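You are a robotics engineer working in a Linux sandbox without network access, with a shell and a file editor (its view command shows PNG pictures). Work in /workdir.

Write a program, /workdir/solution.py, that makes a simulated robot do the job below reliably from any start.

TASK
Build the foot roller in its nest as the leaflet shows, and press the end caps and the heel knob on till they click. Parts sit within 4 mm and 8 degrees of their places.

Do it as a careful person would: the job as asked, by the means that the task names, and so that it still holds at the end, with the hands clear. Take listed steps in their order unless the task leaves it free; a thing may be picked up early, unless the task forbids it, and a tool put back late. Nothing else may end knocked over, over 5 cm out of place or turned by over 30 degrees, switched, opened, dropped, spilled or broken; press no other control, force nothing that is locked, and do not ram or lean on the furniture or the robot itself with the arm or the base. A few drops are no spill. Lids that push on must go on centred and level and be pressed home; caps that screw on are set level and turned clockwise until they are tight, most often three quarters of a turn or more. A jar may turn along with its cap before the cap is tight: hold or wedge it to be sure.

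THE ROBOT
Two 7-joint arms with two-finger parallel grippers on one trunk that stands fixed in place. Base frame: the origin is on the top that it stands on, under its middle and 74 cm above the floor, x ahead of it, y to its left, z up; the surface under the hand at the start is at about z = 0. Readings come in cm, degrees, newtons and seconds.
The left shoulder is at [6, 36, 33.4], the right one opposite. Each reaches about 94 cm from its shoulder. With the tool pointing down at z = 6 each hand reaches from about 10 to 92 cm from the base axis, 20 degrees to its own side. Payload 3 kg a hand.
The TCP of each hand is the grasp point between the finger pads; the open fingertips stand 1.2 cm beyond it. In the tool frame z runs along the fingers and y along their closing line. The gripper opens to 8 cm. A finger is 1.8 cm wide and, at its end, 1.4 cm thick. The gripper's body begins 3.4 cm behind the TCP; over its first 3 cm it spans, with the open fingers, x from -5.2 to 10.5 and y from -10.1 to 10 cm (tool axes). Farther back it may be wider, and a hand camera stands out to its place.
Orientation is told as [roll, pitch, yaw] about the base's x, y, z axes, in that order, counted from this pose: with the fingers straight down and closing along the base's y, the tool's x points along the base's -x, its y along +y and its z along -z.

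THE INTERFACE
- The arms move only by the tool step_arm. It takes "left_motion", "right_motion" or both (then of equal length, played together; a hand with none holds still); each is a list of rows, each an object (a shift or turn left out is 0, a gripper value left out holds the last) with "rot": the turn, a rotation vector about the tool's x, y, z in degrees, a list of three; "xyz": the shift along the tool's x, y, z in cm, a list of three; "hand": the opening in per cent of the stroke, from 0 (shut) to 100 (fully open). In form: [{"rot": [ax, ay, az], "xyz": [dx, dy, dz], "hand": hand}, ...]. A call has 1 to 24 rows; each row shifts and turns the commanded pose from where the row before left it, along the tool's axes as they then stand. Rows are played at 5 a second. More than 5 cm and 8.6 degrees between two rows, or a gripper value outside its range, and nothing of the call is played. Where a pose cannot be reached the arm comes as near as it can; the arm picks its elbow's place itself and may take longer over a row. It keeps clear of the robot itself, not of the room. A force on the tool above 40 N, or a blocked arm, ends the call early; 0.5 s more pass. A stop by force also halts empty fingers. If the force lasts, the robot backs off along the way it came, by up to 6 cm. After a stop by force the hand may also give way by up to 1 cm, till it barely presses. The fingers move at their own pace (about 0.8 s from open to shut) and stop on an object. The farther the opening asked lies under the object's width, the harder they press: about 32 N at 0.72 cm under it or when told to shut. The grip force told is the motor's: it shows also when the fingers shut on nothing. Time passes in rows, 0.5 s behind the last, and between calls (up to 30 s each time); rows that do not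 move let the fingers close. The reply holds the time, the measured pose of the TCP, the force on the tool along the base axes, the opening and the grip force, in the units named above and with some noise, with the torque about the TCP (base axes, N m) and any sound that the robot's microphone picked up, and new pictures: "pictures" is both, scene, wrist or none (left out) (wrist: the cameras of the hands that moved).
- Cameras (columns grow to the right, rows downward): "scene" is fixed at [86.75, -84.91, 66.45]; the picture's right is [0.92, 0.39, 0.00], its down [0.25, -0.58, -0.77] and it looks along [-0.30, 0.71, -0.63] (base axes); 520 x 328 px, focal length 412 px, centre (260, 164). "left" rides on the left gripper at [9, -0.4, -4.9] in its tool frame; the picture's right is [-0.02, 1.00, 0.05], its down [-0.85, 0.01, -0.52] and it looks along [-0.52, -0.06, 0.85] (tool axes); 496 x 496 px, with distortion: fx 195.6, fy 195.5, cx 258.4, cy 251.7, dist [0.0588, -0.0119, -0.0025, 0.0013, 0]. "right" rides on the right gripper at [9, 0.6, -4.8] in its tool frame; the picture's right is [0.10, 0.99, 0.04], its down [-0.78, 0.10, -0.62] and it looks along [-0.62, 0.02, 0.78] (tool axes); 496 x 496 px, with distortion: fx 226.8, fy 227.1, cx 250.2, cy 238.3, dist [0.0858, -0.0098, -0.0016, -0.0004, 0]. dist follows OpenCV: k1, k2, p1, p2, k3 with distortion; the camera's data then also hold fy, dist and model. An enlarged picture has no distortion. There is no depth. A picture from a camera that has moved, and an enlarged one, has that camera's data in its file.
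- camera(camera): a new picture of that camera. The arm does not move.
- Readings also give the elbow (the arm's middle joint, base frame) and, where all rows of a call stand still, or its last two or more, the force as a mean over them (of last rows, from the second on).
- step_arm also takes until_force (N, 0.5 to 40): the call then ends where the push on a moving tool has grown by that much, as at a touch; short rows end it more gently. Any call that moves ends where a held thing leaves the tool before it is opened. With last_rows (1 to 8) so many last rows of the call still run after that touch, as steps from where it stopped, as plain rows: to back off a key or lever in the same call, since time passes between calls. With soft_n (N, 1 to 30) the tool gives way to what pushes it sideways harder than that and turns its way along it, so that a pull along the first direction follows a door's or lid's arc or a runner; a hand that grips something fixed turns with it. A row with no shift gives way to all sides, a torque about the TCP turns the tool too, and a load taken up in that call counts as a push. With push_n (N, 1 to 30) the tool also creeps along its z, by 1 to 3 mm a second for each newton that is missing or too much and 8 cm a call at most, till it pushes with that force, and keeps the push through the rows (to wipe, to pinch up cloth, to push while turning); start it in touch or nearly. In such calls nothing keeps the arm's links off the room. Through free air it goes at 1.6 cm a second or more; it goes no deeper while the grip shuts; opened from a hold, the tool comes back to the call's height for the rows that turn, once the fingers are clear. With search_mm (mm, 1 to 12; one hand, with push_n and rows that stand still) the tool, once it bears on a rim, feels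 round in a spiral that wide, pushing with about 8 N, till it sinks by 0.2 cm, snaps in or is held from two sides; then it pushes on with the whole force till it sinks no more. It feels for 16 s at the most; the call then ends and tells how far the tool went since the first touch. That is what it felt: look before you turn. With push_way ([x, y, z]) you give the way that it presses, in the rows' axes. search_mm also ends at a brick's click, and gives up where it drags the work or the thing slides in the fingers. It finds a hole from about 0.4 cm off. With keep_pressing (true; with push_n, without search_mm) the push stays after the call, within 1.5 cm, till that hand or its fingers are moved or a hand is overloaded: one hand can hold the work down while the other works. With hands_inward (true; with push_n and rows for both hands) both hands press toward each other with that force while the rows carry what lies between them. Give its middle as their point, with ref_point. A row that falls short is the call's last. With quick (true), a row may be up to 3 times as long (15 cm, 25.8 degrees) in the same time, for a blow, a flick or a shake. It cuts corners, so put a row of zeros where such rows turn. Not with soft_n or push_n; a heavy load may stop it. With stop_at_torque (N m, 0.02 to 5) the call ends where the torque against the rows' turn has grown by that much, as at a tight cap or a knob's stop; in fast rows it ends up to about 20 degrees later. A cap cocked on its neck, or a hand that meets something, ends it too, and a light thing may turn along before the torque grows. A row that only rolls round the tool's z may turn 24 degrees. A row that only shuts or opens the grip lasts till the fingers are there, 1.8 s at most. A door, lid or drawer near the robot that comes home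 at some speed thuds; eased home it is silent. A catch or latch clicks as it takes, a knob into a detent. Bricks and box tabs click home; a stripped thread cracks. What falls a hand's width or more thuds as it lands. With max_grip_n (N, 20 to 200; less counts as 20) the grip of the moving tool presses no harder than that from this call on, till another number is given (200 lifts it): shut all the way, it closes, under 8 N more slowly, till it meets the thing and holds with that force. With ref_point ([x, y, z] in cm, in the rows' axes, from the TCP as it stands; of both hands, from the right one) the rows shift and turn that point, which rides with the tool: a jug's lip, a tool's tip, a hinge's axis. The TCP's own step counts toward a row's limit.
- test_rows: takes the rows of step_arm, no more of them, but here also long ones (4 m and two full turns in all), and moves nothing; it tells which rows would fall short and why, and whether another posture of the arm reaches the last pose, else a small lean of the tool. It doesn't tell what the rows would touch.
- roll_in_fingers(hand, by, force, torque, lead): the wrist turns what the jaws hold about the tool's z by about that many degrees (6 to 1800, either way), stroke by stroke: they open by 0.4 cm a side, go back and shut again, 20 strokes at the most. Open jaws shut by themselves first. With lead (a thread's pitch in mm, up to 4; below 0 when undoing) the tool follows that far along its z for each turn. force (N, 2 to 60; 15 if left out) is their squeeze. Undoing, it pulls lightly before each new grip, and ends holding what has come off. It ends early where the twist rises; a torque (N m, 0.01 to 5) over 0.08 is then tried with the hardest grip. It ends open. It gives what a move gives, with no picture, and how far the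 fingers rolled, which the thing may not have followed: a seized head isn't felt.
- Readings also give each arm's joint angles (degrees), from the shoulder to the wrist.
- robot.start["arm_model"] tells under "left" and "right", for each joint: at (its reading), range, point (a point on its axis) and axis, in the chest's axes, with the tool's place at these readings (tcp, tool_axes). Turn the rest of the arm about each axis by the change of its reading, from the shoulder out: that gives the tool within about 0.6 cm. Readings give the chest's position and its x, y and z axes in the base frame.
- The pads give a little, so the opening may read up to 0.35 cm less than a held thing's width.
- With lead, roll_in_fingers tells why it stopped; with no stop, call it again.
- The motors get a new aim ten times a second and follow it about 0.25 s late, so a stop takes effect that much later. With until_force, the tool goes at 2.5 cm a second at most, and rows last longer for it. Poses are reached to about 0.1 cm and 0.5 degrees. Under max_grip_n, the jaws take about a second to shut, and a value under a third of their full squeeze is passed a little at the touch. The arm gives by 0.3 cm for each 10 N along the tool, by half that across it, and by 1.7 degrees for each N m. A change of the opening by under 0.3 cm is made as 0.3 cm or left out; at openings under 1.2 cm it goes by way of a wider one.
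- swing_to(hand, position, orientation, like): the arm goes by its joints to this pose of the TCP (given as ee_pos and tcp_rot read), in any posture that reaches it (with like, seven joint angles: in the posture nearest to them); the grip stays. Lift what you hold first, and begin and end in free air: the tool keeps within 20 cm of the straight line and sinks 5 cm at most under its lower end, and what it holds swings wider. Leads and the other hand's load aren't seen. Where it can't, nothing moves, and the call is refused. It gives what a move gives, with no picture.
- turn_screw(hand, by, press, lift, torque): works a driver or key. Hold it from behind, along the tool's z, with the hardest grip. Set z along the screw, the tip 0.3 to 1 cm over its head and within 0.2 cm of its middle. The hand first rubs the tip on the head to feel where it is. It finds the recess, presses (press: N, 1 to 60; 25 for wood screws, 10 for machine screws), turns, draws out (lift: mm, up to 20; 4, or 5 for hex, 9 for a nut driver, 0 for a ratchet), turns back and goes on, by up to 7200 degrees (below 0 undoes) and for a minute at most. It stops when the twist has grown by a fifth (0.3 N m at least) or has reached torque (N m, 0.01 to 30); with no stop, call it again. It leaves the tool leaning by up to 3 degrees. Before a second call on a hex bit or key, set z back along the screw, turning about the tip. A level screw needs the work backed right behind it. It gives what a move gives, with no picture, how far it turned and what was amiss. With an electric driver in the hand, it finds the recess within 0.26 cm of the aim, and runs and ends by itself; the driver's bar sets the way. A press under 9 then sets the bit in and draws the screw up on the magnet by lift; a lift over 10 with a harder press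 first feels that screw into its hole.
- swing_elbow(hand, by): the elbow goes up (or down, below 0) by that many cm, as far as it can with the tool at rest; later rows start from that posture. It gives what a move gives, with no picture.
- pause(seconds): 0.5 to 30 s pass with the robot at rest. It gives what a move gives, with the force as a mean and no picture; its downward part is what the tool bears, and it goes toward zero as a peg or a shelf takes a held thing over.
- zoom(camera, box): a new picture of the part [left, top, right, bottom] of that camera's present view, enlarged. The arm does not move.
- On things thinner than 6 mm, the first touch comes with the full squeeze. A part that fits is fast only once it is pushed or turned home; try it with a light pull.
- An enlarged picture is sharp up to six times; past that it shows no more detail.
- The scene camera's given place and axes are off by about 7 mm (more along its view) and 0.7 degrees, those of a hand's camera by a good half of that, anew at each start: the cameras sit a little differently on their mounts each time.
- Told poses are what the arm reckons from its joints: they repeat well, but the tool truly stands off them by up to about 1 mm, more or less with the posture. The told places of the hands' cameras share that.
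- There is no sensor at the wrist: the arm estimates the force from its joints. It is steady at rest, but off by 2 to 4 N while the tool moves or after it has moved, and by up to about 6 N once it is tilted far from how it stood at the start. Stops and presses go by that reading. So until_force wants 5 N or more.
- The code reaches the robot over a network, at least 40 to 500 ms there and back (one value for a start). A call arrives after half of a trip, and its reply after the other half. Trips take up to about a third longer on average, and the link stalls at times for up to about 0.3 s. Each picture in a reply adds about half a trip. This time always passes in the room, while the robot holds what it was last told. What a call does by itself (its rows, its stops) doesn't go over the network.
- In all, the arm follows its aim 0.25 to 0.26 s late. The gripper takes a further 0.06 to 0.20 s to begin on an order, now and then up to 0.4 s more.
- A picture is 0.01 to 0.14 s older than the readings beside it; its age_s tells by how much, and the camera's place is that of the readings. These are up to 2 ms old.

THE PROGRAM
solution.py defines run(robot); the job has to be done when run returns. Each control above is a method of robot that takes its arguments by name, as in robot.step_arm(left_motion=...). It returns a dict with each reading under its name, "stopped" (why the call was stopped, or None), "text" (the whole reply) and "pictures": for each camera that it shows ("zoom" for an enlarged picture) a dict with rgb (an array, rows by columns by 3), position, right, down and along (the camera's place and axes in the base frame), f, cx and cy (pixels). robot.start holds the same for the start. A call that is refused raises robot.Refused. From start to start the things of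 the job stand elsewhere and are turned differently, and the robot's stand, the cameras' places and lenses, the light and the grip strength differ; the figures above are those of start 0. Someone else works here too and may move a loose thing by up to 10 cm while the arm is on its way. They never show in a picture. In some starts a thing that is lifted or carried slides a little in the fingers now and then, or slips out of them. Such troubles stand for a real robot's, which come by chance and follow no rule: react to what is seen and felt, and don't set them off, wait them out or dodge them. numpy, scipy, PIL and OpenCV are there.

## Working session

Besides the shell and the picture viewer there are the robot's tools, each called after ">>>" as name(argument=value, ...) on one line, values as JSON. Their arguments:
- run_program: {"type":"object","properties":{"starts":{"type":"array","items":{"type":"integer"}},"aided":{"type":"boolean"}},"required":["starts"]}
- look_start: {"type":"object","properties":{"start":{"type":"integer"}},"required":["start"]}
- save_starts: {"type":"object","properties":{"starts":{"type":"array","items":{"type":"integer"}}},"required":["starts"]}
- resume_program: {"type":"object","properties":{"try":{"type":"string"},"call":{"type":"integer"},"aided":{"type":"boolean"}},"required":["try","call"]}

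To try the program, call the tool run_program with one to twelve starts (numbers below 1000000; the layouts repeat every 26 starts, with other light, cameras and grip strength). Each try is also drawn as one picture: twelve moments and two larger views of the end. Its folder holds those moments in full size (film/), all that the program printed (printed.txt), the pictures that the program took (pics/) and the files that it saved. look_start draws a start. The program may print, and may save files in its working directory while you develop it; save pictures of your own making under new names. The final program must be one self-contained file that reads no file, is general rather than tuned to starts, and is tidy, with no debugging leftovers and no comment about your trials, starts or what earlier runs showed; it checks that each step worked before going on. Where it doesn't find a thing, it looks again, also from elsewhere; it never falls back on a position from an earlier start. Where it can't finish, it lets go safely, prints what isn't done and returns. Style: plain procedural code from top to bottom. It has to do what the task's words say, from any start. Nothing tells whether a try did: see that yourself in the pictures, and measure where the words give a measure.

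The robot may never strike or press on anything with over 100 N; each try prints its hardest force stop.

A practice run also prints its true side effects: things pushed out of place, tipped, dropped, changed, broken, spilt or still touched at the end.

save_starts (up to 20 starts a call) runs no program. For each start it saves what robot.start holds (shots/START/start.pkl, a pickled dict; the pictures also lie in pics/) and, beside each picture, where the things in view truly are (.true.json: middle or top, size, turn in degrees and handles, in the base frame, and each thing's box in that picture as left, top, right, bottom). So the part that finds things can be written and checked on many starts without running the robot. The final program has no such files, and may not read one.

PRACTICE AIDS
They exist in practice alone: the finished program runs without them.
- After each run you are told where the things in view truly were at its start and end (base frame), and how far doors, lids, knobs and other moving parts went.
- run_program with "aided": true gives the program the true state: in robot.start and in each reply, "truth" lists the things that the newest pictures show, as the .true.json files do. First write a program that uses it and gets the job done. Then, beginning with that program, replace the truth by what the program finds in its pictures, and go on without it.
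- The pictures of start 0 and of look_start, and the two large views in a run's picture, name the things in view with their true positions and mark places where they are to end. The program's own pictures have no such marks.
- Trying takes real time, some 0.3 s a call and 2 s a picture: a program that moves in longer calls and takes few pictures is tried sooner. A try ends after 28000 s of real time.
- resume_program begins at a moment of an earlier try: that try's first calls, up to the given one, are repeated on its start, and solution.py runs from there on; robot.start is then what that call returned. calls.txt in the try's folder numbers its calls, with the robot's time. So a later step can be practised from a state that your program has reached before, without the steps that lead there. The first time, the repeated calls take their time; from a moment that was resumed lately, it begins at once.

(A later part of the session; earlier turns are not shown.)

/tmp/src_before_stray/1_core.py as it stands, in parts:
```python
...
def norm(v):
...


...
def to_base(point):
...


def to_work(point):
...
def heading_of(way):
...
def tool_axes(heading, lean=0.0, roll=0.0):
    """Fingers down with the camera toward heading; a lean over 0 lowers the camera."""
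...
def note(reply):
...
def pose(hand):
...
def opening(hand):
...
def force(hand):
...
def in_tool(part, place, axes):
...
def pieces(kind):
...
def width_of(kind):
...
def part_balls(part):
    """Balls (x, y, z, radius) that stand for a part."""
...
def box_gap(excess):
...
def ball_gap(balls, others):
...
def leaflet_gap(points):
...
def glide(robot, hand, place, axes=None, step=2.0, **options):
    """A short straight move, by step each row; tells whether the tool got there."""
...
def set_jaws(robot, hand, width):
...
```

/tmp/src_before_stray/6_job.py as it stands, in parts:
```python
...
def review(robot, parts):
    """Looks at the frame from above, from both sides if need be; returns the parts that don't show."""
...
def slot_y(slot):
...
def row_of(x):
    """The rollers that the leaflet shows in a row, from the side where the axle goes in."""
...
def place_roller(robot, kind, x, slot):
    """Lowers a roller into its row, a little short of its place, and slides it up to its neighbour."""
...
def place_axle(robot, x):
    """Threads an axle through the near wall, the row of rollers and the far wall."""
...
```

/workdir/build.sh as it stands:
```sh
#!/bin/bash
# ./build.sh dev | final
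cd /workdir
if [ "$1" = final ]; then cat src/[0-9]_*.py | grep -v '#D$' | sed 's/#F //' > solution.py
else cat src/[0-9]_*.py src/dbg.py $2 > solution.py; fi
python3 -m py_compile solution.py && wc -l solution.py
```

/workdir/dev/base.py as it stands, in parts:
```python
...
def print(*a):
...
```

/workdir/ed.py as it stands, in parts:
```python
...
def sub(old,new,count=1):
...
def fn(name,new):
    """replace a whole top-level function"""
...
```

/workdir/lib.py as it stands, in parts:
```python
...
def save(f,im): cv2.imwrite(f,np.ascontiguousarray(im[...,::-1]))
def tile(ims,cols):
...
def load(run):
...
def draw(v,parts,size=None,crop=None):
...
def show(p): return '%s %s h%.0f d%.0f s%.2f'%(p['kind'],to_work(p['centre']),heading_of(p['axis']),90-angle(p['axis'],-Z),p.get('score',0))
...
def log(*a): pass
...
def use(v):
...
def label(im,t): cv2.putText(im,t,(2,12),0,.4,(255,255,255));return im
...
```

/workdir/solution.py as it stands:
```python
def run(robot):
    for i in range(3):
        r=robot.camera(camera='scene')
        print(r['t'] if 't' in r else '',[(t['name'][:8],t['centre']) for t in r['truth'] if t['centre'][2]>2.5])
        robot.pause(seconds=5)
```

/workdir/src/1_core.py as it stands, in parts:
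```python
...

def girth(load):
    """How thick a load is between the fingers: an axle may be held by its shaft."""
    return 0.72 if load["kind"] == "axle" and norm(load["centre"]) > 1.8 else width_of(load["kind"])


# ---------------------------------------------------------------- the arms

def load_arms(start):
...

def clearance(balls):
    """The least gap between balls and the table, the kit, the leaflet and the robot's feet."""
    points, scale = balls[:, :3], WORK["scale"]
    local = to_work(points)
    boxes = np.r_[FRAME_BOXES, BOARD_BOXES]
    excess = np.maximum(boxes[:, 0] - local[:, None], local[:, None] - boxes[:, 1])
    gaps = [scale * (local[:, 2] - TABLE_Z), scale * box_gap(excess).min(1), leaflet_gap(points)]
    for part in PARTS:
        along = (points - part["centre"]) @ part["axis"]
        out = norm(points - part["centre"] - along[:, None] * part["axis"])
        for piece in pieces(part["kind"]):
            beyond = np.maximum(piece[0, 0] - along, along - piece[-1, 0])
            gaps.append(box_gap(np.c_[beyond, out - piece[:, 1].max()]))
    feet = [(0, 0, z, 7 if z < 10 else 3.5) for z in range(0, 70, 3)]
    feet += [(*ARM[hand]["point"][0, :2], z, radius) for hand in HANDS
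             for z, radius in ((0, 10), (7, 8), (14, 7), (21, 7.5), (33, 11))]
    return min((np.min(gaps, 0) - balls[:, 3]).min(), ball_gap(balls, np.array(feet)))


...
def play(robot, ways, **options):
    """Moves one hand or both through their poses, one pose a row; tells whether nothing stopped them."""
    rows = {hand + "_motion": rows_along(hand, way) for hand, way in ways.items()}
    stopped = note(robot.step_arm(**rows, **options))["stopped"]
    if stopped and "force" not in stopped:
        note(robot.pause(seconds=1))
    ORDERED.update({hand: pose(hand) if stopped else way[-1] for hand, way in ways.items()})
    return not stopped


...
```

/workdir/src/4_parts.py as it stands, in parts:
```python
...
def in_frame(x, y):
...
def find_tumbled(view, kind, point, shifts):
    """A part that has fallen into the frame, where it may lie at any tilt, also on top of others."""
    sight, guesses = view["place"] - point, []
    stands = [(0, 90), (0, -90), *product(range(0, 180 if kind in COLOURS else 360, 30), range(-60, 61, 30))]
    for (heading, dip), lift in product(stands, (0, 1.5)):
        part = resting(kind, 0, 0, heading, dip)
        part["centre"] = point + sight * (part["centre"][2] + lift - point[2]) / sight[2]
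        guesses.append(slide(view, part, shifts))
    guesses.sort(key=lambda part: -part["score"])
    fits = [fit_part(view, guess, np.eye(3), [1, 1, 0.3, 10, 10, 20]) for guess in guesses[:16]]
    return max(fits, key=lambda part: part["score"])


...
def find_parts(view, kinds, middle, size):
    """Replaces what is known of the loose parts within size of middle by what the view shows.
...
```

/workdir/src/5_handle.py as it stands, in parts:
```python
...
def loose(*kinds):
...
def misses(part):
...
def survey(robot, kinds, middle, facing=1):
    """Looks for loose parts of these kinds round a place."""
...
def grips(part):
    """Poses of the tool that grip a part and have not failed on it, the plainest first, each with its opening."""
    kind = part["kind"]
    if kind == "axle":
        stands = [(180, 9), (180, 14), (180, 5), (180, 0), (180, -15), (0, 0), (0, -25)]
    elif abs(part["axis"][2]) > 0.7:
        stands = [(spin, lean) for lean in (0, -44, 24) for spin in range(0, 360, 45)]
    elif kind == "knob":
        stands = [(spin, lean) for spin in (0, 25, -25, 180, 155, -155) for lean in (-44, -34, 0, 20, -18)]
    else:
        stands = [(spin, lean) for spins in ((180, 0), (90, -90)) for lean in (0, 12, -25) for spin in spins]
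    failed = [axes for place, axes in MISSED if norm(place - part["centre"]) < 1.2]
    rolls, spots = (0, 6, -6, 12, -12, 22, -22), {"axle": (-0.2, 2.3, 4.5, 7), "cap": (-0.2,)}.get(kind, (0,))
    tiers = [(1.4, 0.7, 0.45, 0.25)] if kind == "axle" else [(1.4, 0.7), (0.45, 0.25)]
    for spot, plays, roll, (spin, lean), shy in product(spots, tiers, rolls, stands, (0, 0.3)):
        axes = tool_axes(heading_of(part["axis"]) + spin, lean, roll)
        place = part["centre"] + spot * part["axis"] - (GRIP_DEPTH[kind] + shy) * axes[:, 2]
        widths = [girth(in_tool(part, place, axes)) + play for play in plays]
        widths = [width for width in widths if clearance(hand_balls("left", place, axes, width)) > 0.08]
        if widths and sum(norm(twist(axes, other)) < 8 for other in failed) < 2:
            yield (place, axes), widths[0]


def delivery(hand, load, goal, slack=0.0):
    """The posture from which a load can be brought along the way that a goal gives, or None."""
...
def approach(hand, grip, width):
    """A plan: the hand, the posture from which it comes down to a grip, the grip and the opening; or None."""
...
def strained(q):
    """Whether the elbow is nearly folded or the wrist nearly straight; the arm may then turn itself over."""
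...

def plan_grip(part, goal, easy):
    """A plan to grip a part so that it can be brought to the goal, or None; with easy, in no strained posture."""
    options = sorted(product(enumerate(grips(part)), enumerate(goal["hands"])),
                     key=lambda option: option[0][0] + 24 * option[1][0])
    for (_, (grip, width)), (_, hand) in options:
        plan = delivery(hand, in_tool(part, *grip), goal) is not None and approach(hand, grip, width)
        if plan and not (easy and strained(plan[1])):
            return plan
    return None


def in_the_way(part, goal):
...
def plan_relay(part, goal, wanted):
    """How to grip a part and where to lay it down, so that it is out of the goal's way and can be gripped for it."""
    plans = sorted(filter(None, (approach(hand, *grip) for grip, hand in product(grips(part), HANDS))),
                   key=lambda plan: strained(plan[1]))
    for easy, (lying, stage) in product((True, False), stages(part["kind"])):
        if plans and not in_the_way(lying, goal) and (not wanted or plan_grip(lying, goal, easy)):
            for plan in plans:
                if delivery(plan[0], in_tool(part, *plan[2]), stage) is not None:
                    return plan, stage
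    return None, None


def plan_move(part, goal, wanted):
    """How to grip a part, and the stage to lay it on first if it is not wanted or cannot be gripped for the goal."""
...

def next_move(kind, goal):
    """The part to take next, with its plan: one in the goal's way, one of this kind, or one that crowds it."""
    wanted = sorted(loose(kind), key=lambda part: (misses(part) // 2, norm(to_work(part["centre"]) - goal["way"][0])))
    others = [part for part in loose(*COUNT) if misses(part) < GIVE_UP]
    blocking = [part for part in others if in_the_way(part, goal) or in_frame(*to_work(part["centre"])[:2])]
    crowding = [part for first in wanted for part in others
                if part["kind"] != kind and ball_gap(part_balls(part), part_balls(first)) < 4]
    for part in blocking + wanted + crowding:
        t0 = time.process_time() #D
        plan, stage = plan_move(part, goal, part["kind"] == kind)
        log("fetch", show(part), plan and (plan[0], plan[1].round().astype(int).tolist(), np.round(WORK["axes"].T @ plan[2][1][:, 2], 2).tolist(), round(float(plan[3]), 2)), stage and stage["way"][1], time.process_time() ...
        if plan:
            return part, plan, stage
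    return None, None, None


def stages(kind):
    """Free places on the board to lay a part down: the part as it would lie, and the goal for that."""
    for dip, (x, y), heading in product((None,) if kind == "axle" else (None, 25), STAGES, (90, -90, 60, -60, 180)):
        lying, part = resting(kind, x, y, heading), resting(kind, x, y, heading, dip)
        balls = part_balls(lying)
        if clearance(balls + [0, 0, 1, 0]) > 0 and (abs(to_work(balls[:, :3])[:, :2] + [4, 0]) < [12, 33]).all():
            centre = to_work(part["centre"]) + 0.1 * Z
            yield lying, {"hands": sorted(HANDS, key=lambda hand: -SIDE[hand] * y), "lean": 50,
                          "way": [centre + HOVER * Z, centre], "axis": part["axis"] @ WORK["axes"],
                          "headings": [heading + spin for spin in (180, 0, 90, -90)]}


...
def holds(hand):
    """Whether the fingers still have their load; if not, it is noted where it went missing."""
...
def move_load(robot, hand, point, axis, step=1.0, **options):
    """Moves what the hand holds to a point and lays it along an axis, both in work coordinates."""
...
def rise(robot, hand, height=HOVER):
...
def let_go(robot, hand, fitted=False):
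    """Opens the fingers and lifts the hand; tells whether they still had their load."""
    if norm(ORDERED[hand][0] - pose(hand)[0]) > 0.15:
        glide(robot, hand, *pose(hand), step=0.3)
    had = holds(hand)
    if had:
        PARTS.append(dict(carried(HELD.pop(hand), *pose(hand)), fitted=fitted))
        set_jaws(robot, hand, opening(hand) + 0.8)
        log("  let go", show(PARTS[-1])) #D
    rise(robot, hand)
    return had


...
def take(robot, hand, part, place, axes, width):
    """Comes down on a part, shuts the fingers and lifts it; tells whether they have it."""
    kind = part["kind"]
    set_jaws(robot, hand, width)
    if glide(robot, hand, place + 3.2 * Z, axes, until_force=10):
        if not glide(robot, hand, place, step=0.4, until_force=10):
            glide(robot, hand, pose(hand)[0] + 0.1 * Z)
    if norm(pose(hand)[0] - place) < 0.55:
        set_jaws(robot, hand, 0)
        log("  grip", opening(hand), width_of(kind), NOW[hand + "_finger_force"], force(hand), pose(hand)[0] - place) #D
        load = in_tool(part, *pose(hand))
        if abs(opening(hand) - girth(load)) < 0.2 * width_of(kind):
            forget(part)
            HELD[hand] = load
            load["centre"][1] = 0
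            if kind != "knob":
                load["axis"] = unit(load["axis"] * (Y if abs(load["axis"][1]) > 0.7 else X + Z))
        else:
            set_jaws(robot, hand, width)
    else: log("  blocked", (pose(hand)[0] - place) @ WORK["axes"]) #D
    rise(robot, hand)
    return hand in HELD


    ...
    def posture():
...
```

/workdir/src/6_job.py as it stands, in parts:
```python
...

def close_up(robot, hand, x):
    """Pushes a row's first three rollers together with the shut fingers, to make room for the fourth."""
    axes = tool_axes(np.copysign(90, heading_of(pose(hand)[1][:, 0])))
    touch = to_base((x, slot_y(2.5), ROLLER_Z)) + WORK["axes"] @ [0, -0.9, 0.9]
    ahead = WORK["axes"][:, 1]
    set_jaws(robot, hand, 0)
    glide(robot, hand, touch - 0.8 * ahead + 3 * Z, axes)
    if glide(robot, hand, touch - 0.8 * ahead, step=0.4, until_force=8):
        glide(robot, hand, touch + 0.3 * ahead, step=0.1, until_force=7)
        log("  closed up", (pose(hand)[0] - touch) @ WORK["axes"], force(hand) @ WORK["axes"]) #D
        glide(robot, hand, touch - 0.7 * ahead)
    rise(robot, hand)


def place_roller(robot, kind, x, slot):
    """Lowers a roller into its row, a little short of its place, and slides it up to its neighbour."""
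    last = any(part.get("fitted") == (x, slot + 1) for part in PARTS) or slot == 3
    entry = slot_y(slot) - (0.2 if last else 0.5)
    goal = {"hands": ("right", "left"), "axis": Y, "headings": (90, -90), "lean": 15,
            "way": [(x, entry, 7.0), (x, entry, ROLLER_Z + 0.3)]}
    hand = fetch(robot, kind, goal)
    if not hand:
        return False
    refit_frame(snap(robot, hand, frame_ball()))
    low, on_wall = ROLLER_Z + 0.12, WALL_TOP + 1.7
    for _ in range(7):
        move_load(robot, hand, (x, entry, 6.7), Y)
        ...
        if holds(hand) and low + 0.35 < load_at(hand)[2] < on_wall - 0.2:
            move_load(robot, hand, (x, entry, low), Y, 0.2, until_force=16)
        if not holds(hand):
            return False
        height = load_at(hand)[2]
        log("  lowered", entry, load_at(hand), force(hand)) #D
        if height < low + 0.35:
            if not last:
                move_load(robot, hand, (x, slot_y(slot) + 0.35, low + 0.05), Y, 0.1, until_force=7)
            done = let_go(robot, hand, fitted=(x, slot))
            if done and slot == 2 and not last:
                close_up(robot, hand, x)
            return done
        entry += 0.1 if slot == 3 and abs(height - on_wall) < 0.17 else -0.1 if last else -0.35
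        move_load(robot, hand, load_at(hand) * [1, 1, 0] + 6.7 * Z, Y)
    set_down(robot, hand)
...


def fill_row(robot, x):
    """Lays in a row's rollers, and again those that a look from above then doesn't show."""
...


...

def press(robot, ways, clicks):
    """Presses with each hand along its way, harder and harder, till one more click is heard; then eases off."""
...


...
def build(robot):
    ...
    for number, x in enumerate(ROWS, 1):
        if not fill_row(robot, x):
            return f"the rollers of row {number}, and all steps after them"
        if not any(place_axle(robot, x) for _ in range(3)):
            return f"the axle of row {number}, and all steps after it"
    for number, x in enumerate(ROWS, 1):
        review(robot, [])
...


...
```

```bash
cd /workdir && cat runs/0{2[5-9],3[0-5]}*/log.txt | awk '$2=="grip"{printf "%.1f %.2f\n",$4,$3-$4}' | python3 -c "
import sys,numpy as np
a=np.array([l.split() for l in sys.stdin],float)
for lo,hi in((1.5,2.5),(3,3.8)):
    d=np.sort(a[(a[:,0]>lo)&(a[:,0]<hi),1]);print(len(d),d[:14],np.median(d),d[-14:])
"
cat > /tmp/e.py <<'EOF'
from ed import *
fn('girth','''
def girth(load):
    """How thick a load is between the fingers: it may lie askew, and an axle may be held by its shaft."""
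    if load["kind"] == "axle" and norm(load["centre"]) > 1.8:
        return 0.72
    return 2 * (abs(pieces(load["kind"])[0]) @ [abs(load["axis"][1]), norm(load["axis"][::2])]).max()
''')
sub('''        note(robot.pause(seconds=1))''','''        note(dict(robot.pause(seconds=1), stopped=stopped))''')
sub('''        stands = [(spin, lean) for spins in ((180, 0), (90, -90)) for lean in (0, 12, -25) for spin in spins]
    failed =''','''        stands = [(spin, lean) for spins in ((180, 0), (90, -90)) for lean in (0, 12, -25) for spin in spins]
    skews = (0, 20, -20, 40, -40) if kind in COLOURS and in_frame(*to_work(part["centre"])[:2]) else (0,)
    failed =''')
sub('''    for spot, plays, roll, (spin, lean), shy in product(spots, tiers, rolls, stands, (0, 0.3)):
        axes = tool_axes(heading_of(part["axis"]) + spin, lean, roll)''','''    for skew, spot, plays, roll, (spin, lean), shy in product(skews, spots, tiers, rolls, stands, (0, 0.3)):
        axes = tool_axes(heading_of(part["axis"]) + spin + skew, lean, roll)''')
fn('plan_grip','''
def plan_grip(part, goal, easy, limit=None):
    """A plan to grip a part so that it can be brought to the goal, or None; with easy, in no strained posture."""
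    options = sorted(product(enumerate(islice(grips(part), limit)), enumerate(goal["hands"])),
                     key=lambda option: option[0][0] + 24 * option[1][0])
    for (_, (grip, width)), (_, hand) in options:
        plan = delivery(hand, in_tool(part, *grip), goal) is not None and approach(hand, grip, width)
        if plan and not (easy and strained(plan[1])):
            return plan
    return None
''')
sub('''plan_grip(lying, goal, easy)):''','''plan_grip(lying, goal, easy, 60)):''')
fn('next_move','''
def next_move(kind, goal):
    """The part to take next, with its plan: one that has strayed, one of this kind, or one that crowds it."""
    wanted = sorted(loose(kind), key=lambda part: (misses(part) // 2, norm(to_work(part["centre"]) - goal["way"][0])))
    others = [part for part in loose(*COUNT) if misses(part) < GIVE_UP]
    strays = [part for part in others if in_the_way(part, goal) or in_frame(*to_work(part["centre"])[:2])]
    crowding = [part for part in others if part["kind"] != kind
                and any(ball_gap(part_balls(part), part_balls(first)) < 4 for first in wanted)]
    moves = [(part, False) for part in sorted(strays, key=lambda part: -part["centre"][2])]
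    moves += [(part, True) for part in wanted] + [(part, False) for part in crowding]
    for part, is_wanted in moves[:len(strays) + 2] if strays else moves:
        t0 = time.process_time() #D
        plan, stage = plan_move(part, goal, is_wanted)
        log("fetch", show(part), plan and (plan[0], plan[1].round().astype(int).tolist(), np.round(WORK["axes"].T @ plan[2][1][:, 2], 2).tolist(), round(float(plan[3]), 2)), stage and stage["way"][1], time.process_time() - t0) #D
        if plan:
            return part, plan, stage
    return None, None, None
''')
sub('''    for dip, (x, y), heading in product((None,) if kind == "axle" else (None, 25), STAGES, (90, -90, 60, -60, 180)):
''','''    dips = (None,) if kind == "axle" else (None, 25, 90, -90)
    for dip, (x, y), heading in product(dips, STAGES, (90, -90, 60, -60, 180)):
''')
sub('''"""Comes down on a part, shuts the fingers and lifts it; tells whether they have it."""''','''"""Comes down on a part, shuts the fingers and lifts it; tells whether it sits squarely in them."""''')
sub('''        if abs(opening(hand) - girth(load)) < 0.2 * width_of(kind):
''','''        if 0.5 * girth(load) < opening(hand) < 1.35 * width_of(kind):
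''')
sub('''    rise(robot, hand)
    return hand in HELD
''','''    rise(robot, hand)
    return holds(hand) and -0.55 < opening(hand) - girth(HELD[hand]) < 0.25
''')
fn('close_up','''
def close_up(robot, hand, x):
    """Pushes a row's first three rollers together with the shut fingers, to make room for the fourth."""
    axes = tool_axes(np.copysign(90, heading_of(pose(hand)[1][:, 0])))
    touch = to_base((x, slot_y(2.5), ROLLER_Z)) + WORK["axes"] @ [0, -0.9, 0.9]
    ahead = WORK["axes"][:, 1]
    set_jaws(robot, hand, 0)
    glide(robot, hand, touch - 1.0 * ahead + 3 * Z, axes)
    if glide(robot, hand, touch - 1.0 * ahead, step=0.4, until_force=8):
        glide(robot, hand, touch + 0.2 * ahead, step=0.1, until_force=7)
        log("  closed up", (pose(hand)[0] - touch) @ WORK["axes"], force(hand) @ WORK["axes"]) #D
        glide(robot, hand, touch - 0.7 * ahead)
    rise(robot, hand)
''')
sub('''    last = any(part.get("fitted") == (x, slot + 1) for part in PARTS) or slot == 3
    entry = slot_y(slot) - (0.2 if last else 0.5)
''','''    kind, last = PATTERN[ROWS.index(x)][slot], slot == 3
    entry = slot_y(slot) - (0.2 if last else 0.5 + 0.1 * slot)
''')
sub('''def place_roller(robot, kind, x, slot):
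    """Lowers a roller into its row, a little short of its place, and slides it up to its neighbour."""''','''def place_roller(robot, x, slot):
    """Lowers a roller into its row, a little short of its place, and slides it up to the wall or near its neighbour."""''')
sub('''                move_load(robot, hand, (x, slot_y(slot) + 0.35, low + 0.05), Y, 0.1, until_force=7)
''','''                end = slot_y(slot) - (0.12 * slot if slot else -0.35)
                move_load(robot, hand, (x, end, low + 0.05), Y, 0.1, until_force=7)
''')
sub('''if done and slot == 2 and not last:''','''if done and slot == 2:''')
sub('''0.1 if slot == 3 and abs(height''','''0.1 if last and abs(height''')
fn('fill_row','''
def laid(x, first=0):
    return [part for part in PARTS if part.get("fitted") in [(x, slot) for slot in range(first, 4)]]


def loosen(robot, x, first):
    """Counts a row's rollers as strays, from a slot on, so that they are taken out and laid in anew."""
    for part in laid(x, first):
        part["fitted"] = False
    survey(robot, COLOURS, (x, 0))


def fill_row(robot, x):
    """Lays in the rollers that a row lacks, till a look from above shows all four in their places."""
    for _ in range(8):
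        survey(robot, COLOURS, STORES["brown"])
        full = all(place_roller(robot, x, slot) for slot in range(len(laid(x)), 4))
        missing = review(robot, row_of(x)[:len(laid(x))])
        if missing:
            loosen(robot, x, missing[0]["slot"])
        elif full:
            return True
    return False
''')
sub('''def press(robot, ways, clicks):''','''def build_row(robot, x):
    """Fills a row and threads its axle; rollers that keep stopping the axle are laid in anew."""
    for attempt in range(4):
        if attempt == 3:
            loosen(robot, x, 0)
        if not fill_row(robot, x):
            break
        if place_axle(robot, x):
            return True
    return False


def press(robot, ways, clicks):''')
sub('''        if not fill_row(robot, x):
            return f"the rollers of row {number}, and all steps after them"
        if not any(place_axle(robot, x) for _ in range(3)):
            return f"the axle of row {number}, and all steps after it"
''','''        if not build_row(robot, x):
            return f"the {'axle' if len(laid(x)) == 4 else 'rollers'} of row {number}, and all later steps"
''')
sub('''row {number}, and all steps after it"
    review(robot, [])''','''row {number}, and all later steps"
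    review(robot, [])''')
EOF
PYTHONPATH=. python3 /tmp/e.py && ./build.sh dev && cat lib.py | head -60; grep -h "closed up" runs/03[0-5]*/log.txt | awk '{$1="";print}' | head -30
```

```text
113 [-1.43 -0.93 -0.88 -0.12 -0.11 -0.11 -0.11 -0.1  -0.1  -0.1  -0.1  -0.1
 -0.1  -0.1 ] -0.09 [-0.07 -0.07 -0.07 -0.07 -0.07 -0.07 -0.07 -0.06 -0.06 -0.06 -0.06 -0.05
 -0.04  0.  ]
399 [-0.49 -0.49 -0.47 -0.41 -0.09 -0.09 -0.09 -0.08 -0.08 -0.08 -0.08 -0.08
 -0.08 -0.07] 0.01 [0.06 0.07 0.07 0.07 0.07 0.07 0.07 0.07 0.07 0.07 0.07 0.09 0.12 0.12]
1801 solution.py
import glob,pickle,time,sys
for f in sorted(glob.glob('/workdir/src/[0-9]_*.py')): exec(compile(open(f).read(),f,'exec'))
np.set_printoptions(precision=2,suppress=True,linewidth=200)
def save(f,im): cv2.imwrite(f,np.ascontiguousarray(im[...,::-1]))
def tile(ims,cols):
    H=max(i.shape[0] for i in ims);W=max(i.shape[1] for i in ims)
    o=np.zeros((H*((len(ims)+cols-1)//cols),W*cols,3),np.uint8)
    for k,i in enumerate(ims): o[k//cols*H:k//cols*H+i.shape[0],k%cols*W:k%cols*W+i.shape[1]]=i if i.ndim==3 else i[...,None]
    return o
def load(run):
    D=pickle.load(open(f'/workdir/runs/{run}/shots.pkl','rb'))
    for s in D['shots']: s['rgb']=cv2.imdecode(s['rgb'],1)
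    for k in ('WORK','EYE','ARM'): globals()[k].clear(); globals()[k].update(D[k])
    PARTS.clear()
    return D
def load14(n):
    D=load(f'014_start{n}');W,E=pickle.loads(pickle.load(open('/workdir/dev/cal14.pkl','rb'))[n]);WORK.update(W);EYE.update(E)
    D['shots']=[corrected(s,EYE[s['camera']]['error']) if s['camera'] in EYE else s for s in D['shots']]
    return D
N14=(78,79,80,81,83,84,85,86,87,88)
def draw(v,parts,size=None,crop=None):
    im=v['rgb'].copy();k=1;o=np.zeros(2)
    if crop is not None:
        c=project(v,crop[0]);h=crop[1]*v['f']/((crop[0]-v['place'])@v['axes'][:,2]);k=size/(2*h);o=c-h
        im=cv2.warpAffine(im,np.array([[k,0,-k*o[0]],[0,k,-k*o[1]]]),(size,size),flags=cv2.INTER_CUBIC)
    for p in parts:
        for pts,_ in outline(v,p):
            for u in (project(v,pts)-o)*k: cv2.circle(im,tuple(np.round(u).astype(int)),0 if crop is None else 1,(255,255,0),-1)
    return im
def show(p): return '%s %s h%.0f d%.0f s%.2f'%(p['kind'],to_work(p['centre']),heading_of(p['axis']),90-angle(p['axis'],-Z),p.get('score',0))
def terr(p,T):
    c=p['centre']+(p['axis']*7.88*WORK['scale'] if p['kind']=='axle' else 0)
    t=min(T,key=lambda t:norm(c-t['centre']))
    if norm(c-t['centre'])>1.5: return None
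    return np.r_[(c-t['centre'])@WORK['axes'],(np.degrees(np.arctan2(p['axis'][1],p['axis'][0]))-t['yaw'])%180-90]
def log(*a): pass
def keep(v,*a,**k): return v
def use(v):
    WORK.update(v['WORK']);PARTS[:]=[dict(p) for p in v['PARTS']];HELD.clear();HELD.update(v['HELD'])
    if v.get('board') is not None: EYE[v['camera']]['board']=v['board']
    return v
def label(im,t): cv2.putText(im,t,(2,12),0,.4,(255,255,255));return im
def small(v,parts,size=248): return label(cv2.resize(draw(v,parts),(size,size),interpolation=cv2.INTER_AREA),'%s %.0f'%(v['tag'],v.get('t',0)))
def mid(p): return p['centre']+(p['axis']*7.88*WORK['scale'] if p['kind']=='axle' else 0)
_l14=load14
def load14(n):
    D=_l14(n);note_board_colour([v for v in D['shots'] if v['tag'] in('frame','start')]);return D
 closed up [ 0.07 -0.02 -0.03] [ 1.82 -5.56 0.4 ]
 closed up [ 0.02 -0.01 -0.03] [ 0.51 -5.4 0.1 ]
 closed up [ 0.02 -0.04 0.03] [-0.77 -1.16 0.7 ]
 closed up [0.02 0.04 0.06] [-0.83 -3.02 0.8 ]
 closed up [ 0.02 -0.03 0.03] [ 0.28 -5.96 -1. ]
 closed up [ 0.02 -0.03 0.07] [ 2.27 -2.59 0.4 ]
 closed up [ 0.03 -0.08 -0.03] [-1.65 -1.98 0.7 ]
 closed up [ 0.02 -0.03 -0.11] [-1.58 -2.7 0.9 ]
 closed up [ 0.1 -0.03 0.02] [-1.33 -4.51 0.8 ]
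 closed up [-0.02 -0.03 0.04] [ 1.14 -2.44 0.5 ]
 closed up [ 0. -0.05 -0.02] [-0.32 -1.32 1. ]
 closed up [ 0.01 0. -0.02] [ 0.94 -2.52 -0.1 ]
 closed up [ 0.02 -0.05 -0.03] [ 0.67 -1.41 0.9 ]
 closed up [ 0.01 -0.08 -0.07] [ 1.71 -1.71 0.3 ]
 closed up [ 0.03 -0.03 -0.09] [-0.84 -1.38 -0.2 ]
 closed up [ 0.01 -0.04 -0.04] [ 0.05 -5.3 -1.6 ]
 closed up [-0.01 -0.04 -0.02] [ 0.08 -0.9 0.4 ]
 closed up [-0.04 0.01 -0. ] [-1.63 -5.97 0.3 ]
 closed up [ 0.01 -0.01 0.02] [ 1.9 -5.64 0.7 ]
 closed up [-0.03 -0. 0.01] [ 0.2 -0.36 0.6 ]
 closed up [ 0. -0.01 -0.01] [ 0.85 -6.1 0.8 ]
 closed up [-0.01 -0.06 -0.01] [ 0.47 -1.55 0.4 ]
```

```bash
cd /workdir && cat > /tmp/e.py <<'EOF'
from ed import *
sub('''-0.55 < opening(hand) - girth(HELD[hand]) < 0.25''','''abs(opening(hand) - girth(HELD[hand])) < 0.3''')
EOF
PYTHONPATH=. python3 /tmp/e.py; ./build.sh dev; time python3 dev/t_find.py
```

```text
1801 solution.py
78 | 3a75 k98? | 3a70 k98? | 1k90 3c89 | 1k94 3c89 | 6b59 6t81 | 6b65 6t86
79 | 2a79 a90! c97? | 2a80 a76! | 1k93 3c93 | 1k95 3c93 | 6b62 6t87 | 6b62 6t89
80 | 3a82 | 3a87 | 1k92 3c91 | 1k91 3c93 | 6b60 6t85 | 6b65 6t84
81 | 2a78 a85! c40^? | 2a71 a85! c89? | 1k95 3c87 | 1k96 3c84 | 6b58 6t80 | 6b63 6t79
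83 | 3a75 c96? | 3a79 | 1k92 4c89 | 1k91 4c87 | 5b73 6t89 b49? | 6b74 6t87
84 | 3a73 | 3a52 | 1k91 3c92 | 1k91 3c92 | 4b51 6t78 b59! b42! | 5b53 6t77 b50!
85 | 3a61 | 3a56 | 1k88 3c69 | 1k89 3c85 | 5b48 6t85 b40? | 5b48 6t75 b63!
86 | 3a68 | 3a78 | 1k88 3c71 | 1k85 3c63 | 6b64 6t82 | 6b58 6t80
87 | 3a68 | 3a72 | 1k83 3c88 | 1k81 3c91 | 6b69 6t81 | 6b56 6t81
88 | 3a78 | 3a76 | 1k88 4c81 | 1k90 4c81 | 6b65 6t83 | 6b63 6t80
brown [-0.    0.01 -0.01  0.12] [0.13 0.22 0.08 4.77]
teal [-0.01  0.01 -0.06  0.08] [0.13 0.08 0.1  2.44]
axle [-0.06 -0.01 -0.03  0.37] [0.13 0.09 0.13 1.17]
cap [-0.01  0.04  0.04 -0.13] [0.08 0.08 0.09 1.75]
real	2m32.942s
user	4m16.136s
sys	0m0.620s
```

```bash
cd /workdir && cat > dev/t_surv.py <<'EOF'
exec(open('lib.py').read())
from multiprocessing import Pool
def one(r):
    D=load(r);out=[];ims=[];n=0
    for v in D['shots']:
        if v['tag']=='survey' and n<14:
            n+=1
            use(v);old=[p for p in PARTS if not p.get('fitted') and p['kind'] in v['kinds']];t0=time.process_time()
            find_parts(v,v['kinds'],v['middle'],(18,14));new=loose(*v['kinds'])
            plus=[p for p in new if all(norm(p['centre']-o['centre'])>.6 for o in old)]
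            minus=[p for p in old if all(norm(p['centre']-o['centre'])>.6 for o in new)]
            if plus or minus:
                out.append('%s %d %.0fs + %s - %s'%(r,v['t'],time.process_time()-t0,[show(p) for p in plus],[show(p) for p in minus]))
                ims+=[label(draw(v,[p],150,(p['centre'],5)),'%s %d %s'%(r[-2:],v['t'],s)) for s,P in(('+',plus),('-',minus)) for p in P]
    return out,ims
R=Pool(2).map(one,sys.argv[1:])
for o,_ in R: print('\n'.join(o))
I=[i for _,I in R for i in I][:32]
if I: save('v/a.png',tile(I,8))
EOF
time python3 dev/t_surv.py 030_start54 030_start60 030_start64 030_start78 032_start63 032_start59 032_start53 032_start62
```

```text
multiprocessing.pool.RemoteTraceback: 
"""
Traceback (most recent call last):
  File "/workdir/dev/t_surv.py", line 4, in one
    D=load(r);out=[];ims=[];n=0
  File "<string>", line 11, in load
FileNotFoundError: [Errno 2] No such file or directory: '/workdir/runs/032_start63/shots.pkl'
"""

The above exception was the direct cause of the following exception:

Traceback (most recent call last):
  File "/workdir/dev/t_surv.py", line 16, in <module>
    R=Pool(2).map(one,sys.argv[1:])
FileNotFoundError: [Errno 2] No such file or directory: '/workdir/runs/032_start63/shots.pkl'

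real	2m29.691s
user	4m30.295s
sys	0m0.462s
```

View /workdir/v/a.png

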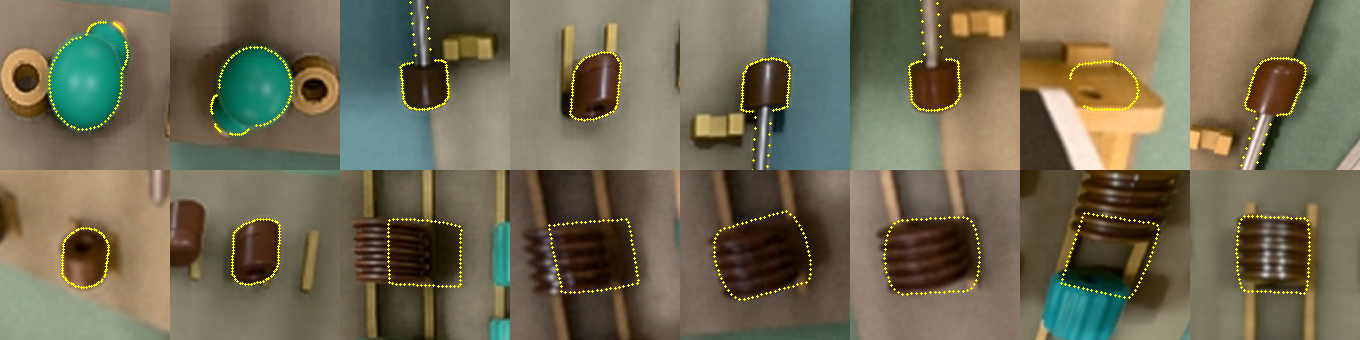

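```bash
cd /workdir && ls runs/03[0-5]*/shots.pkl
```

```text
runs/030_start54/shots.pkl
runs/030_start56/shots.pkl
runs/030_start60/shots.pkl
runs/030_start63/shots.pkl
runs/030_start64/shots.pkl
runs/030_start78/shots.pkl
runs/031_start56/shots.pkl
runs/032_start53/shots.pkl
runs/032_start59/shots.pkl
runs/032_start62/shots.pkl
```

```bash
cd /workdir && cat > /tmp/e.py <<'EOF'
from ed import *
sub('''def clearance(balls):
    """The least gap between balls and the table, the kit, the leaflet and the robot's feet."""
    points, scale = balls[:, :3], WORK["scale"]
    local = to_work(points)
    boxes = np.r_[FRAME_BOXES, BOARD_BOXES]
    excess = np.maximum(boxes[:, 0] - local[:, None], local[:, None] - boxes[:, 1])
    gaps = [scale * (local[:, 2] - TABLE_Z), scale * box_gap(excess).min(1), leaflet_gap(points)]
''','''def kit_gap(points):
    local, boxes = to_work(points)[..., None, :], np.r_[FRAME_BOXES, BOARD_BOXES]
    return WORK["scale"] * box_gap(np.maximum(boxes[:, 0] - local, local - boxes[:, 1])).min(-1)


def clearance(balls):
    """The least gap between balls and the table, the kit, the leaflet and the robot's feet."""
    points = balls[:, :3]
    gaps = [WORK["scale"] * (to_work(points)[:, 2] - TABLE_Z), kit_gap(points), leaflet_gap(points)]
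''')
sub('''for guess in guesses[:16]]
    return max(fits, key=lambda part: part["score"])''','''for guess in guesses[:16]]
    fits = [fit if kit_gap(fit["centre"]) > 0.28 * width_of(kind) else dict(fit, score=0.0) for fit in fits]
    return max(fits, key=lambda part: part["score"])''')
sub('if 0.5 * girth(load) < opening','if 0.7 * girth(load) < opening')
EOF
PYTHONPATH=. python3 /tmp/e.py; ./build.sh dev; time python3 dev/t_surv.py 030_start54 030_start60 030_start64 030_start78 032_start59 032_start53 032_start62
```

```text
1804 solution.py




032_start59 718 1s + ['teal [-2.53 -1.59  3.95] h130 d-77 s0.97'] - ['teal [-3.08 -2.1   2.72] h114 d-0 s0.49']
032_start59 1559 4s + ['brown [2.78 2.68 3.6 ] h63 d29 s0.52'] - []
032_start53 769 4s + ['brown [2.82 2.74 3.07] h89 d47 s0.42'] - []
032_start62 723 2s + ['brown [2.82 3.44 4.58] h11 d-69 s0.73'] - []
032_start62 736 6s + ['brown [2.9  3.31 4.56] h3 d-70 s0.78'] - []
032_start62 756 5s + ['brown [2.36 3.65 4.76] h0 d-50 s0.59'] - []
032_start62 769 4s + ['brown [2.3  3.77 4.18] h21 d14 s0.56'] - []
032_start62 858 2s + ['brown [2.86 3.4  4.58] h6 d-69 s0.75'] - []
real	2m32.815s
user	4m36.801s
sys	0m0.640s
```

```bash
cd /workdir && ./build.sh dev
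```

```text
1804 solution.py
```

>>> run_program(starts=[63,59,87,92], aided=true)

```text
start 63: the program ran to its end; ended at 1972 s after 898 calls; force stops 0; side effects: none; picture: runs/036_start63/film.png
truly, at the start (base frame, cm): ribbed brown roller middle [39.4, -28.5, 1.8], turned -40.0 degrees; fluted teal roller middle [33.6, -15.1, 1.8], turned -43.0 degrees; fluted teal roller middle [41.6, -15.6, 1.8], turned -40.0 degrees; ribbed brown roller middle [46.7, -19.9, 1.8], turned -40.0 degrees; roller axle middle [59.3, 18.5, 1.3], turned 140.0 degrees; fluted teal roller middle [33.8, -24.9, 1.8], turned -40.0 degrees; ribbed brown roller middle [37.0, -21.2, 1.8], turned -43.0 degrees; ribbed brown roller middle [37.0, -11.1, 1.8], turned 138.0 degrees; fluted teal roller middle [24.3, -15.7, 1.8], turned -40.0 degrees; roller axle middle [57.8, 22.4, 1.3], turned 140.0 degrees; ribbed brown roller middle [27.4, -12.3, 1.8], turned 142.0 degrees; fluted teal roller middle [31.6, -7.1, 1.8], turned -40.0 degrees; fluted teal roller middle [43.1, -24.2, 1.8], turned -38.0 degrees; ribbed brown roller middle [29.3, -20.0, 1.8], turned -40.0 degrees; roller axle middle [55.0, 24.8, 1.3], turned 140.0 degrees; axle end cap middle [82.3, 21.9, 1.1], turned -41.0 degrees
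truly, at the end (base frame, cm): ribbed brown roller middle [47.3, -0.9, 2.8], turned -40.0 degrees; fluted teal roller middle [51.7, -4.7, 2.8], turned -40.0 degrees; fluted teal roller middle [59.8, -4.2, 2.8], turned 140.0 degrees; ribbed brown roller middle [61.6, -2.0, 2.8], turned 140.0 degrees; roller axle middle [59.2, -4.9, 2.9], turned -40.0 degrees; fluted teal roller middle [49.1, 1.2, 2.8], turned 140.0 degrees; ribbed brown roller middle [55.4, -0.4, 2.8], turned -40.0 degrees; ribbed brown roller middle [56.2, -8.5, 2.8], turned -40.0 degrees; fluted teal roller middle [50.9, 3.4, 2.8], turned 140.0 degrees; roller axle middle [54.7, -1.1, 2.9], turned -40.0 degrees; ribbed brown roller middle [53.5, -2.5, 2.8], turned -40.0 degrees; fluted teal roller middle [57.2, 1.8, 2.8], turned 140.0 degrees; fluted teal roller middle [58.0, -6.3, 2.8], turned 140.0 degrees; ribbed brown roller middle [52.7, 5.5, 2.8], turned 140.0 degrees; roller axle middle [50.3, 2.6, 2.9], turned 140.0 degrees; axle end cap middle [44.9, -3.7, 2.9], turned 140.0 degrees
The foot roller is built.

start 59: the program ran to its end; ended at 2022 s after 906 calls; force stops 0; side effects: none; picture: runs/036_start59/film.png
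truly, at the start (base frame, cm): ribbed brown roller middle [30.4, -30.8, 1.7], turned -35.0 degrees; fluted teal roller middle [35.2, -25.6, 1.7], turned -42.0 degrees; fluted teal roller middle [30.4, -20.9, 1.7], turned -44.0 degrees; ribbed brown roller middle [17.0, -15.4, 1.7], turned -48.0 degrees; roller axle middle [56.1, 18.6, 1.2], turned 136.0 degrees; fluted teal roller middle [25.8, -15.9, 1.7], turned -42.0 degrees; ribbed brown roller middle [34.4, -16.7, 1.7], turned -44.0 degrees; ribbed brown roller middle [38.9, -21.9, 1.7], turned 138.0 degrees; fluted teal roller middle [24.6, -7.4, 1.7], turned -44.0 degrees; roller axle middle [53.3, 21.3, 1.2], turned 136.0 degrees; ribbed brown roller middle [26.5, -25.3, 1.7], turned 136.0 degrees; fluted teal roller middle [20.6, -11.6, 1.7], turned -44.0 degrees; fluted teal roller middle [29.5, -12.1, 1.7], turned -41.0 degrees; ribbed brown roller middle [21.5, -20.5, 1.7], turned -44.0 degrees; roller axle middle [51.0, 24.6, 1.2], turned 136.0 degrees; axle end cap middle [78.6, 19.9, 1.0], turned -40.0 degrees
truly, at the end (base frame, cm): ribbed brown roller middle [41.0, -1.9, 2.8], turned -44.0 degrees; fluted teal roller middle [51.7, -8.0, 2.8], turned -44.0 degrees; fluted teal roller middle [45.3, -6.0, 2.8], turned 136.0 degrees; ribbed brown roller middle [47.0, 4.4, 2.8], turned 136.0 degrees; roller axle middle [53.0, -6.6, 2.8], turned -44.0 degrees; fluted teal roller middle [45.0, 2.3, 2.8], turned -44.0 degrees; ribbed brown roller middle [49.7, -10.1, 2.8], turned -44.0 degrees; ribbed brown roller middle [55.7, -3.8, 2.8], turned 136.0 degrees; fluted teal roller middle [51.3, 0.2, 2.8], turned -44.0 degrees; roller axle middle [48.6, -2.6, 2.8], turned -44.0 degrees; ribbed brown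 roller middle [49.3, -1.8, 2.8], turned 136.0 degrees; fluted teal roller middle [43.0, 0.2, 2.8], turned 136.0 degrees; fluted teal roller middle [53.7, -5.9, 2.8], turned -44.0 degrees; ribbed brown roller middle [47.3, -3.9, 2.8], turned -44.0 degrees; roller axle middle [44.3, 1.6, 2.8], turned -44.0 degrees; axle end cap middle [38.4, -4.6, 2.8], turned 136.0 degrees
The foot roller is built.

start 87: the program ran to its end; ended at 2752 s after 1305 calls; force stops 0; side effects: none; picture: runs/036_start87/film.png
truly, at the start (base frame, cm): ribbed brown roller middle [26.9, -29.8, 2.1], turned -56.0 degrees; fluted teal roller middle [35.9, -24.1, 2.1], turned 120.0 degrees; fluted teal roller middle [28.4, -12.5, 2.1], turned 123.0 degrees; ribbed brown roller middle [32.1, -18.2, 2.1], turned -57.0 degrees; roller axle middle [62.0, 11.8, 1.6], turned 123.0 degrees; fluted teal roller middle [24.6, -6.6, 2.1], turned -57.0 degrees; ribbed brown roller middle [13.5, -13.8, 2.1], turned -63.0 degrees; ribbed brown roller middle [23.4, -15.7, 2.1], turned 118.0 degrees; fluted teal roller middle [31.7, -26.7, 2.1], turned -57.0 degrees; roller axle middle [59.9, 15.2, 1.6], turned 123.0 degrees; ribbed brown roller middle [19.2, -18.4, 2.1], turned 115.0 degrees; fluted teal roller middle [27.1, -21.5, 2.1], turned -60.0 degrees; fluted teal roller middle [19.6, -9.9, 2.1], turned 128.0 degrees; ribbed brown roller middle [22.1, -24.6, 2.1], turned -57.0 degrees; roller axle middle [57.7, 18.5, 1.6], turned 123.0 degrees; axle end cap middle [83.1, 6.5, 1.4], turned -57.0 degrees
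truly, at the end (base frame, cm): ribbed brown roller middle [49.7, -0.1, 3.1], turned -57.0 degrees; fluted teal roller middle [53.8, -12.1, 3.1], turned 123.0 degrees; fluted teal roller middle [51.3, -13.7, 3.1], turned 123.0 degrees; ribbed brown roller middle [56.2, -10.5, 3.1], turned 123.0 degrees; roller axle middle [52.9, -12.6, 3.2], turned -57.0 degrees; fluted teal roller middle [52.9, -5.3, 3.1], turned -57.0 degrees; ribbed brown roller middle [48.0, -8.5, 3.1], turned -57.0 degrees; ribbed brown roller middle [48.8, -15.3, 3.1], turned -57.0 degrees; fluted teal roller middle [45.5, -10.1, 3.1], turned 123.0 degrees; roller axle middle [49.6, -7.5, 3.2], turned -57.0 degrees; ribbed brown roller middle [50.4, -6.9, 3.1], turned -57.0 degrees; fluted teal roller middle [47.2, -1.7, 3.1], turned 123.0 degrees; fluted teal roller middle [44.7, -3.4, 3.1], turned -57.0 degrees; ribbed brown roller middle [42.2, -5.0, 3.1], turned -57.0 degrees; roller axle middle [46.3, -2.3, 3.2], turned -57.0 degrees; axle end cap middle [45.5, -17.4, 3.2], turned 123.0 degrees
The foot roller is built.

start 92: the program ran to its end; ended at 1346 s after 779 calls; force stops 0; side effects: none; picture: runs/036_start92/film.png
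truly, at the start (base frame, cm): ribbed brown roller middle [45.8, -45.2, 1.9], turned -176.0 degrees; fluted teal roller middle [52.0, -39.1, 1.9], turned -176.0 degrees; fluted teal roller middle [58.0, -31.4, 1.9], turned 0.0 degrees; ribbed brown roller middle [44.9, -34.0, 1.9], turned 4.0 degrees; roller axle middle [46.9, 5.6, 1.4], turned -176.0 degrees; fluted teal roller middle [58.9, -44.3, 1.9], turned 180.0 degrees; ribbed brown roller middle [58.4, -38.7, 1.9], turned 4.0 degrees; ribbed brown roller middle [52.2, -43.3, 1.9], turned 8.0 degrees; fluted teal roller middle [64.7, -32.6, 1.9], turned -176.0 degrees; roller axle middle [43.1, 5.4, 1.4], turned -176.0 degrees; ribbed brown roller middle [51.5, -32.7, 1.9], turned -179.0 degrees; fluted teal roller middle [65.5, -43.9, 1.9], turned -176.0 degrees; fluted teal roller middle [45.5, -39.6, 1.9], turned -176.0 degrees; ribbed brown roller middle [64.9, -37.5, 1.9], turned 6.0 degrees; roller axle middle [39.4, 5.1, 1.4], turned 4.0 degrees; axle end cap middle [60.9, 20.7, 1.2], turned -176.0 degrees
truly, at the end (base frame, cm): ribbed brown roller middle [51.8, -18.7, 2.9], turned 4.0 degrees; fluted teal roller middle [57.1, -9.9, 2.9], turned -176.0 degrees; fluted teal roller middle [63.1, -12.3, 2.9], turned -176.0 degrees; ribbed brown roller middle [57.3, -12.7, 2.9], turned -176.0 degrees; roller axle middle [63.1, -13.3, 3.0], turned 4.0 degrees; fluted teal roller middle [51.5, -13.1, 2.9], turned 4.0 degrees; ribbed brown roller middle [57.5, -15.5, 2.9], turned -176.0 degrees; ribbed brown roller middle [51.3, -10.3, 2.9], turned -176.0 degrees; fluted teal roller middle [63.3, -15.1, 2.9], turned 4.0 degrees; roller axle middle [51.5, -14.0, 3.0], turned 4.0 degrees; ribbed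 brown roller middle [62.9, -9.5, 2.9], turned 4.0 degrees; fluted teal roller middle [51.6, -15.9, 2.9], turned -176.0 degrees; fluted teal roller middle [57.6, -18.3, 2.9], turned 4.0 degrees; ribbed brown roller middle [63.4, -17.9, 2.9], turned -176.0 degrees; roller axle middle [57.3, -13.6, 3.0], turned 4.0 degrees; axle end cap middle [63.7, -21.6, 3.0], turned -176.0 degrees
The foot roller is built.
```

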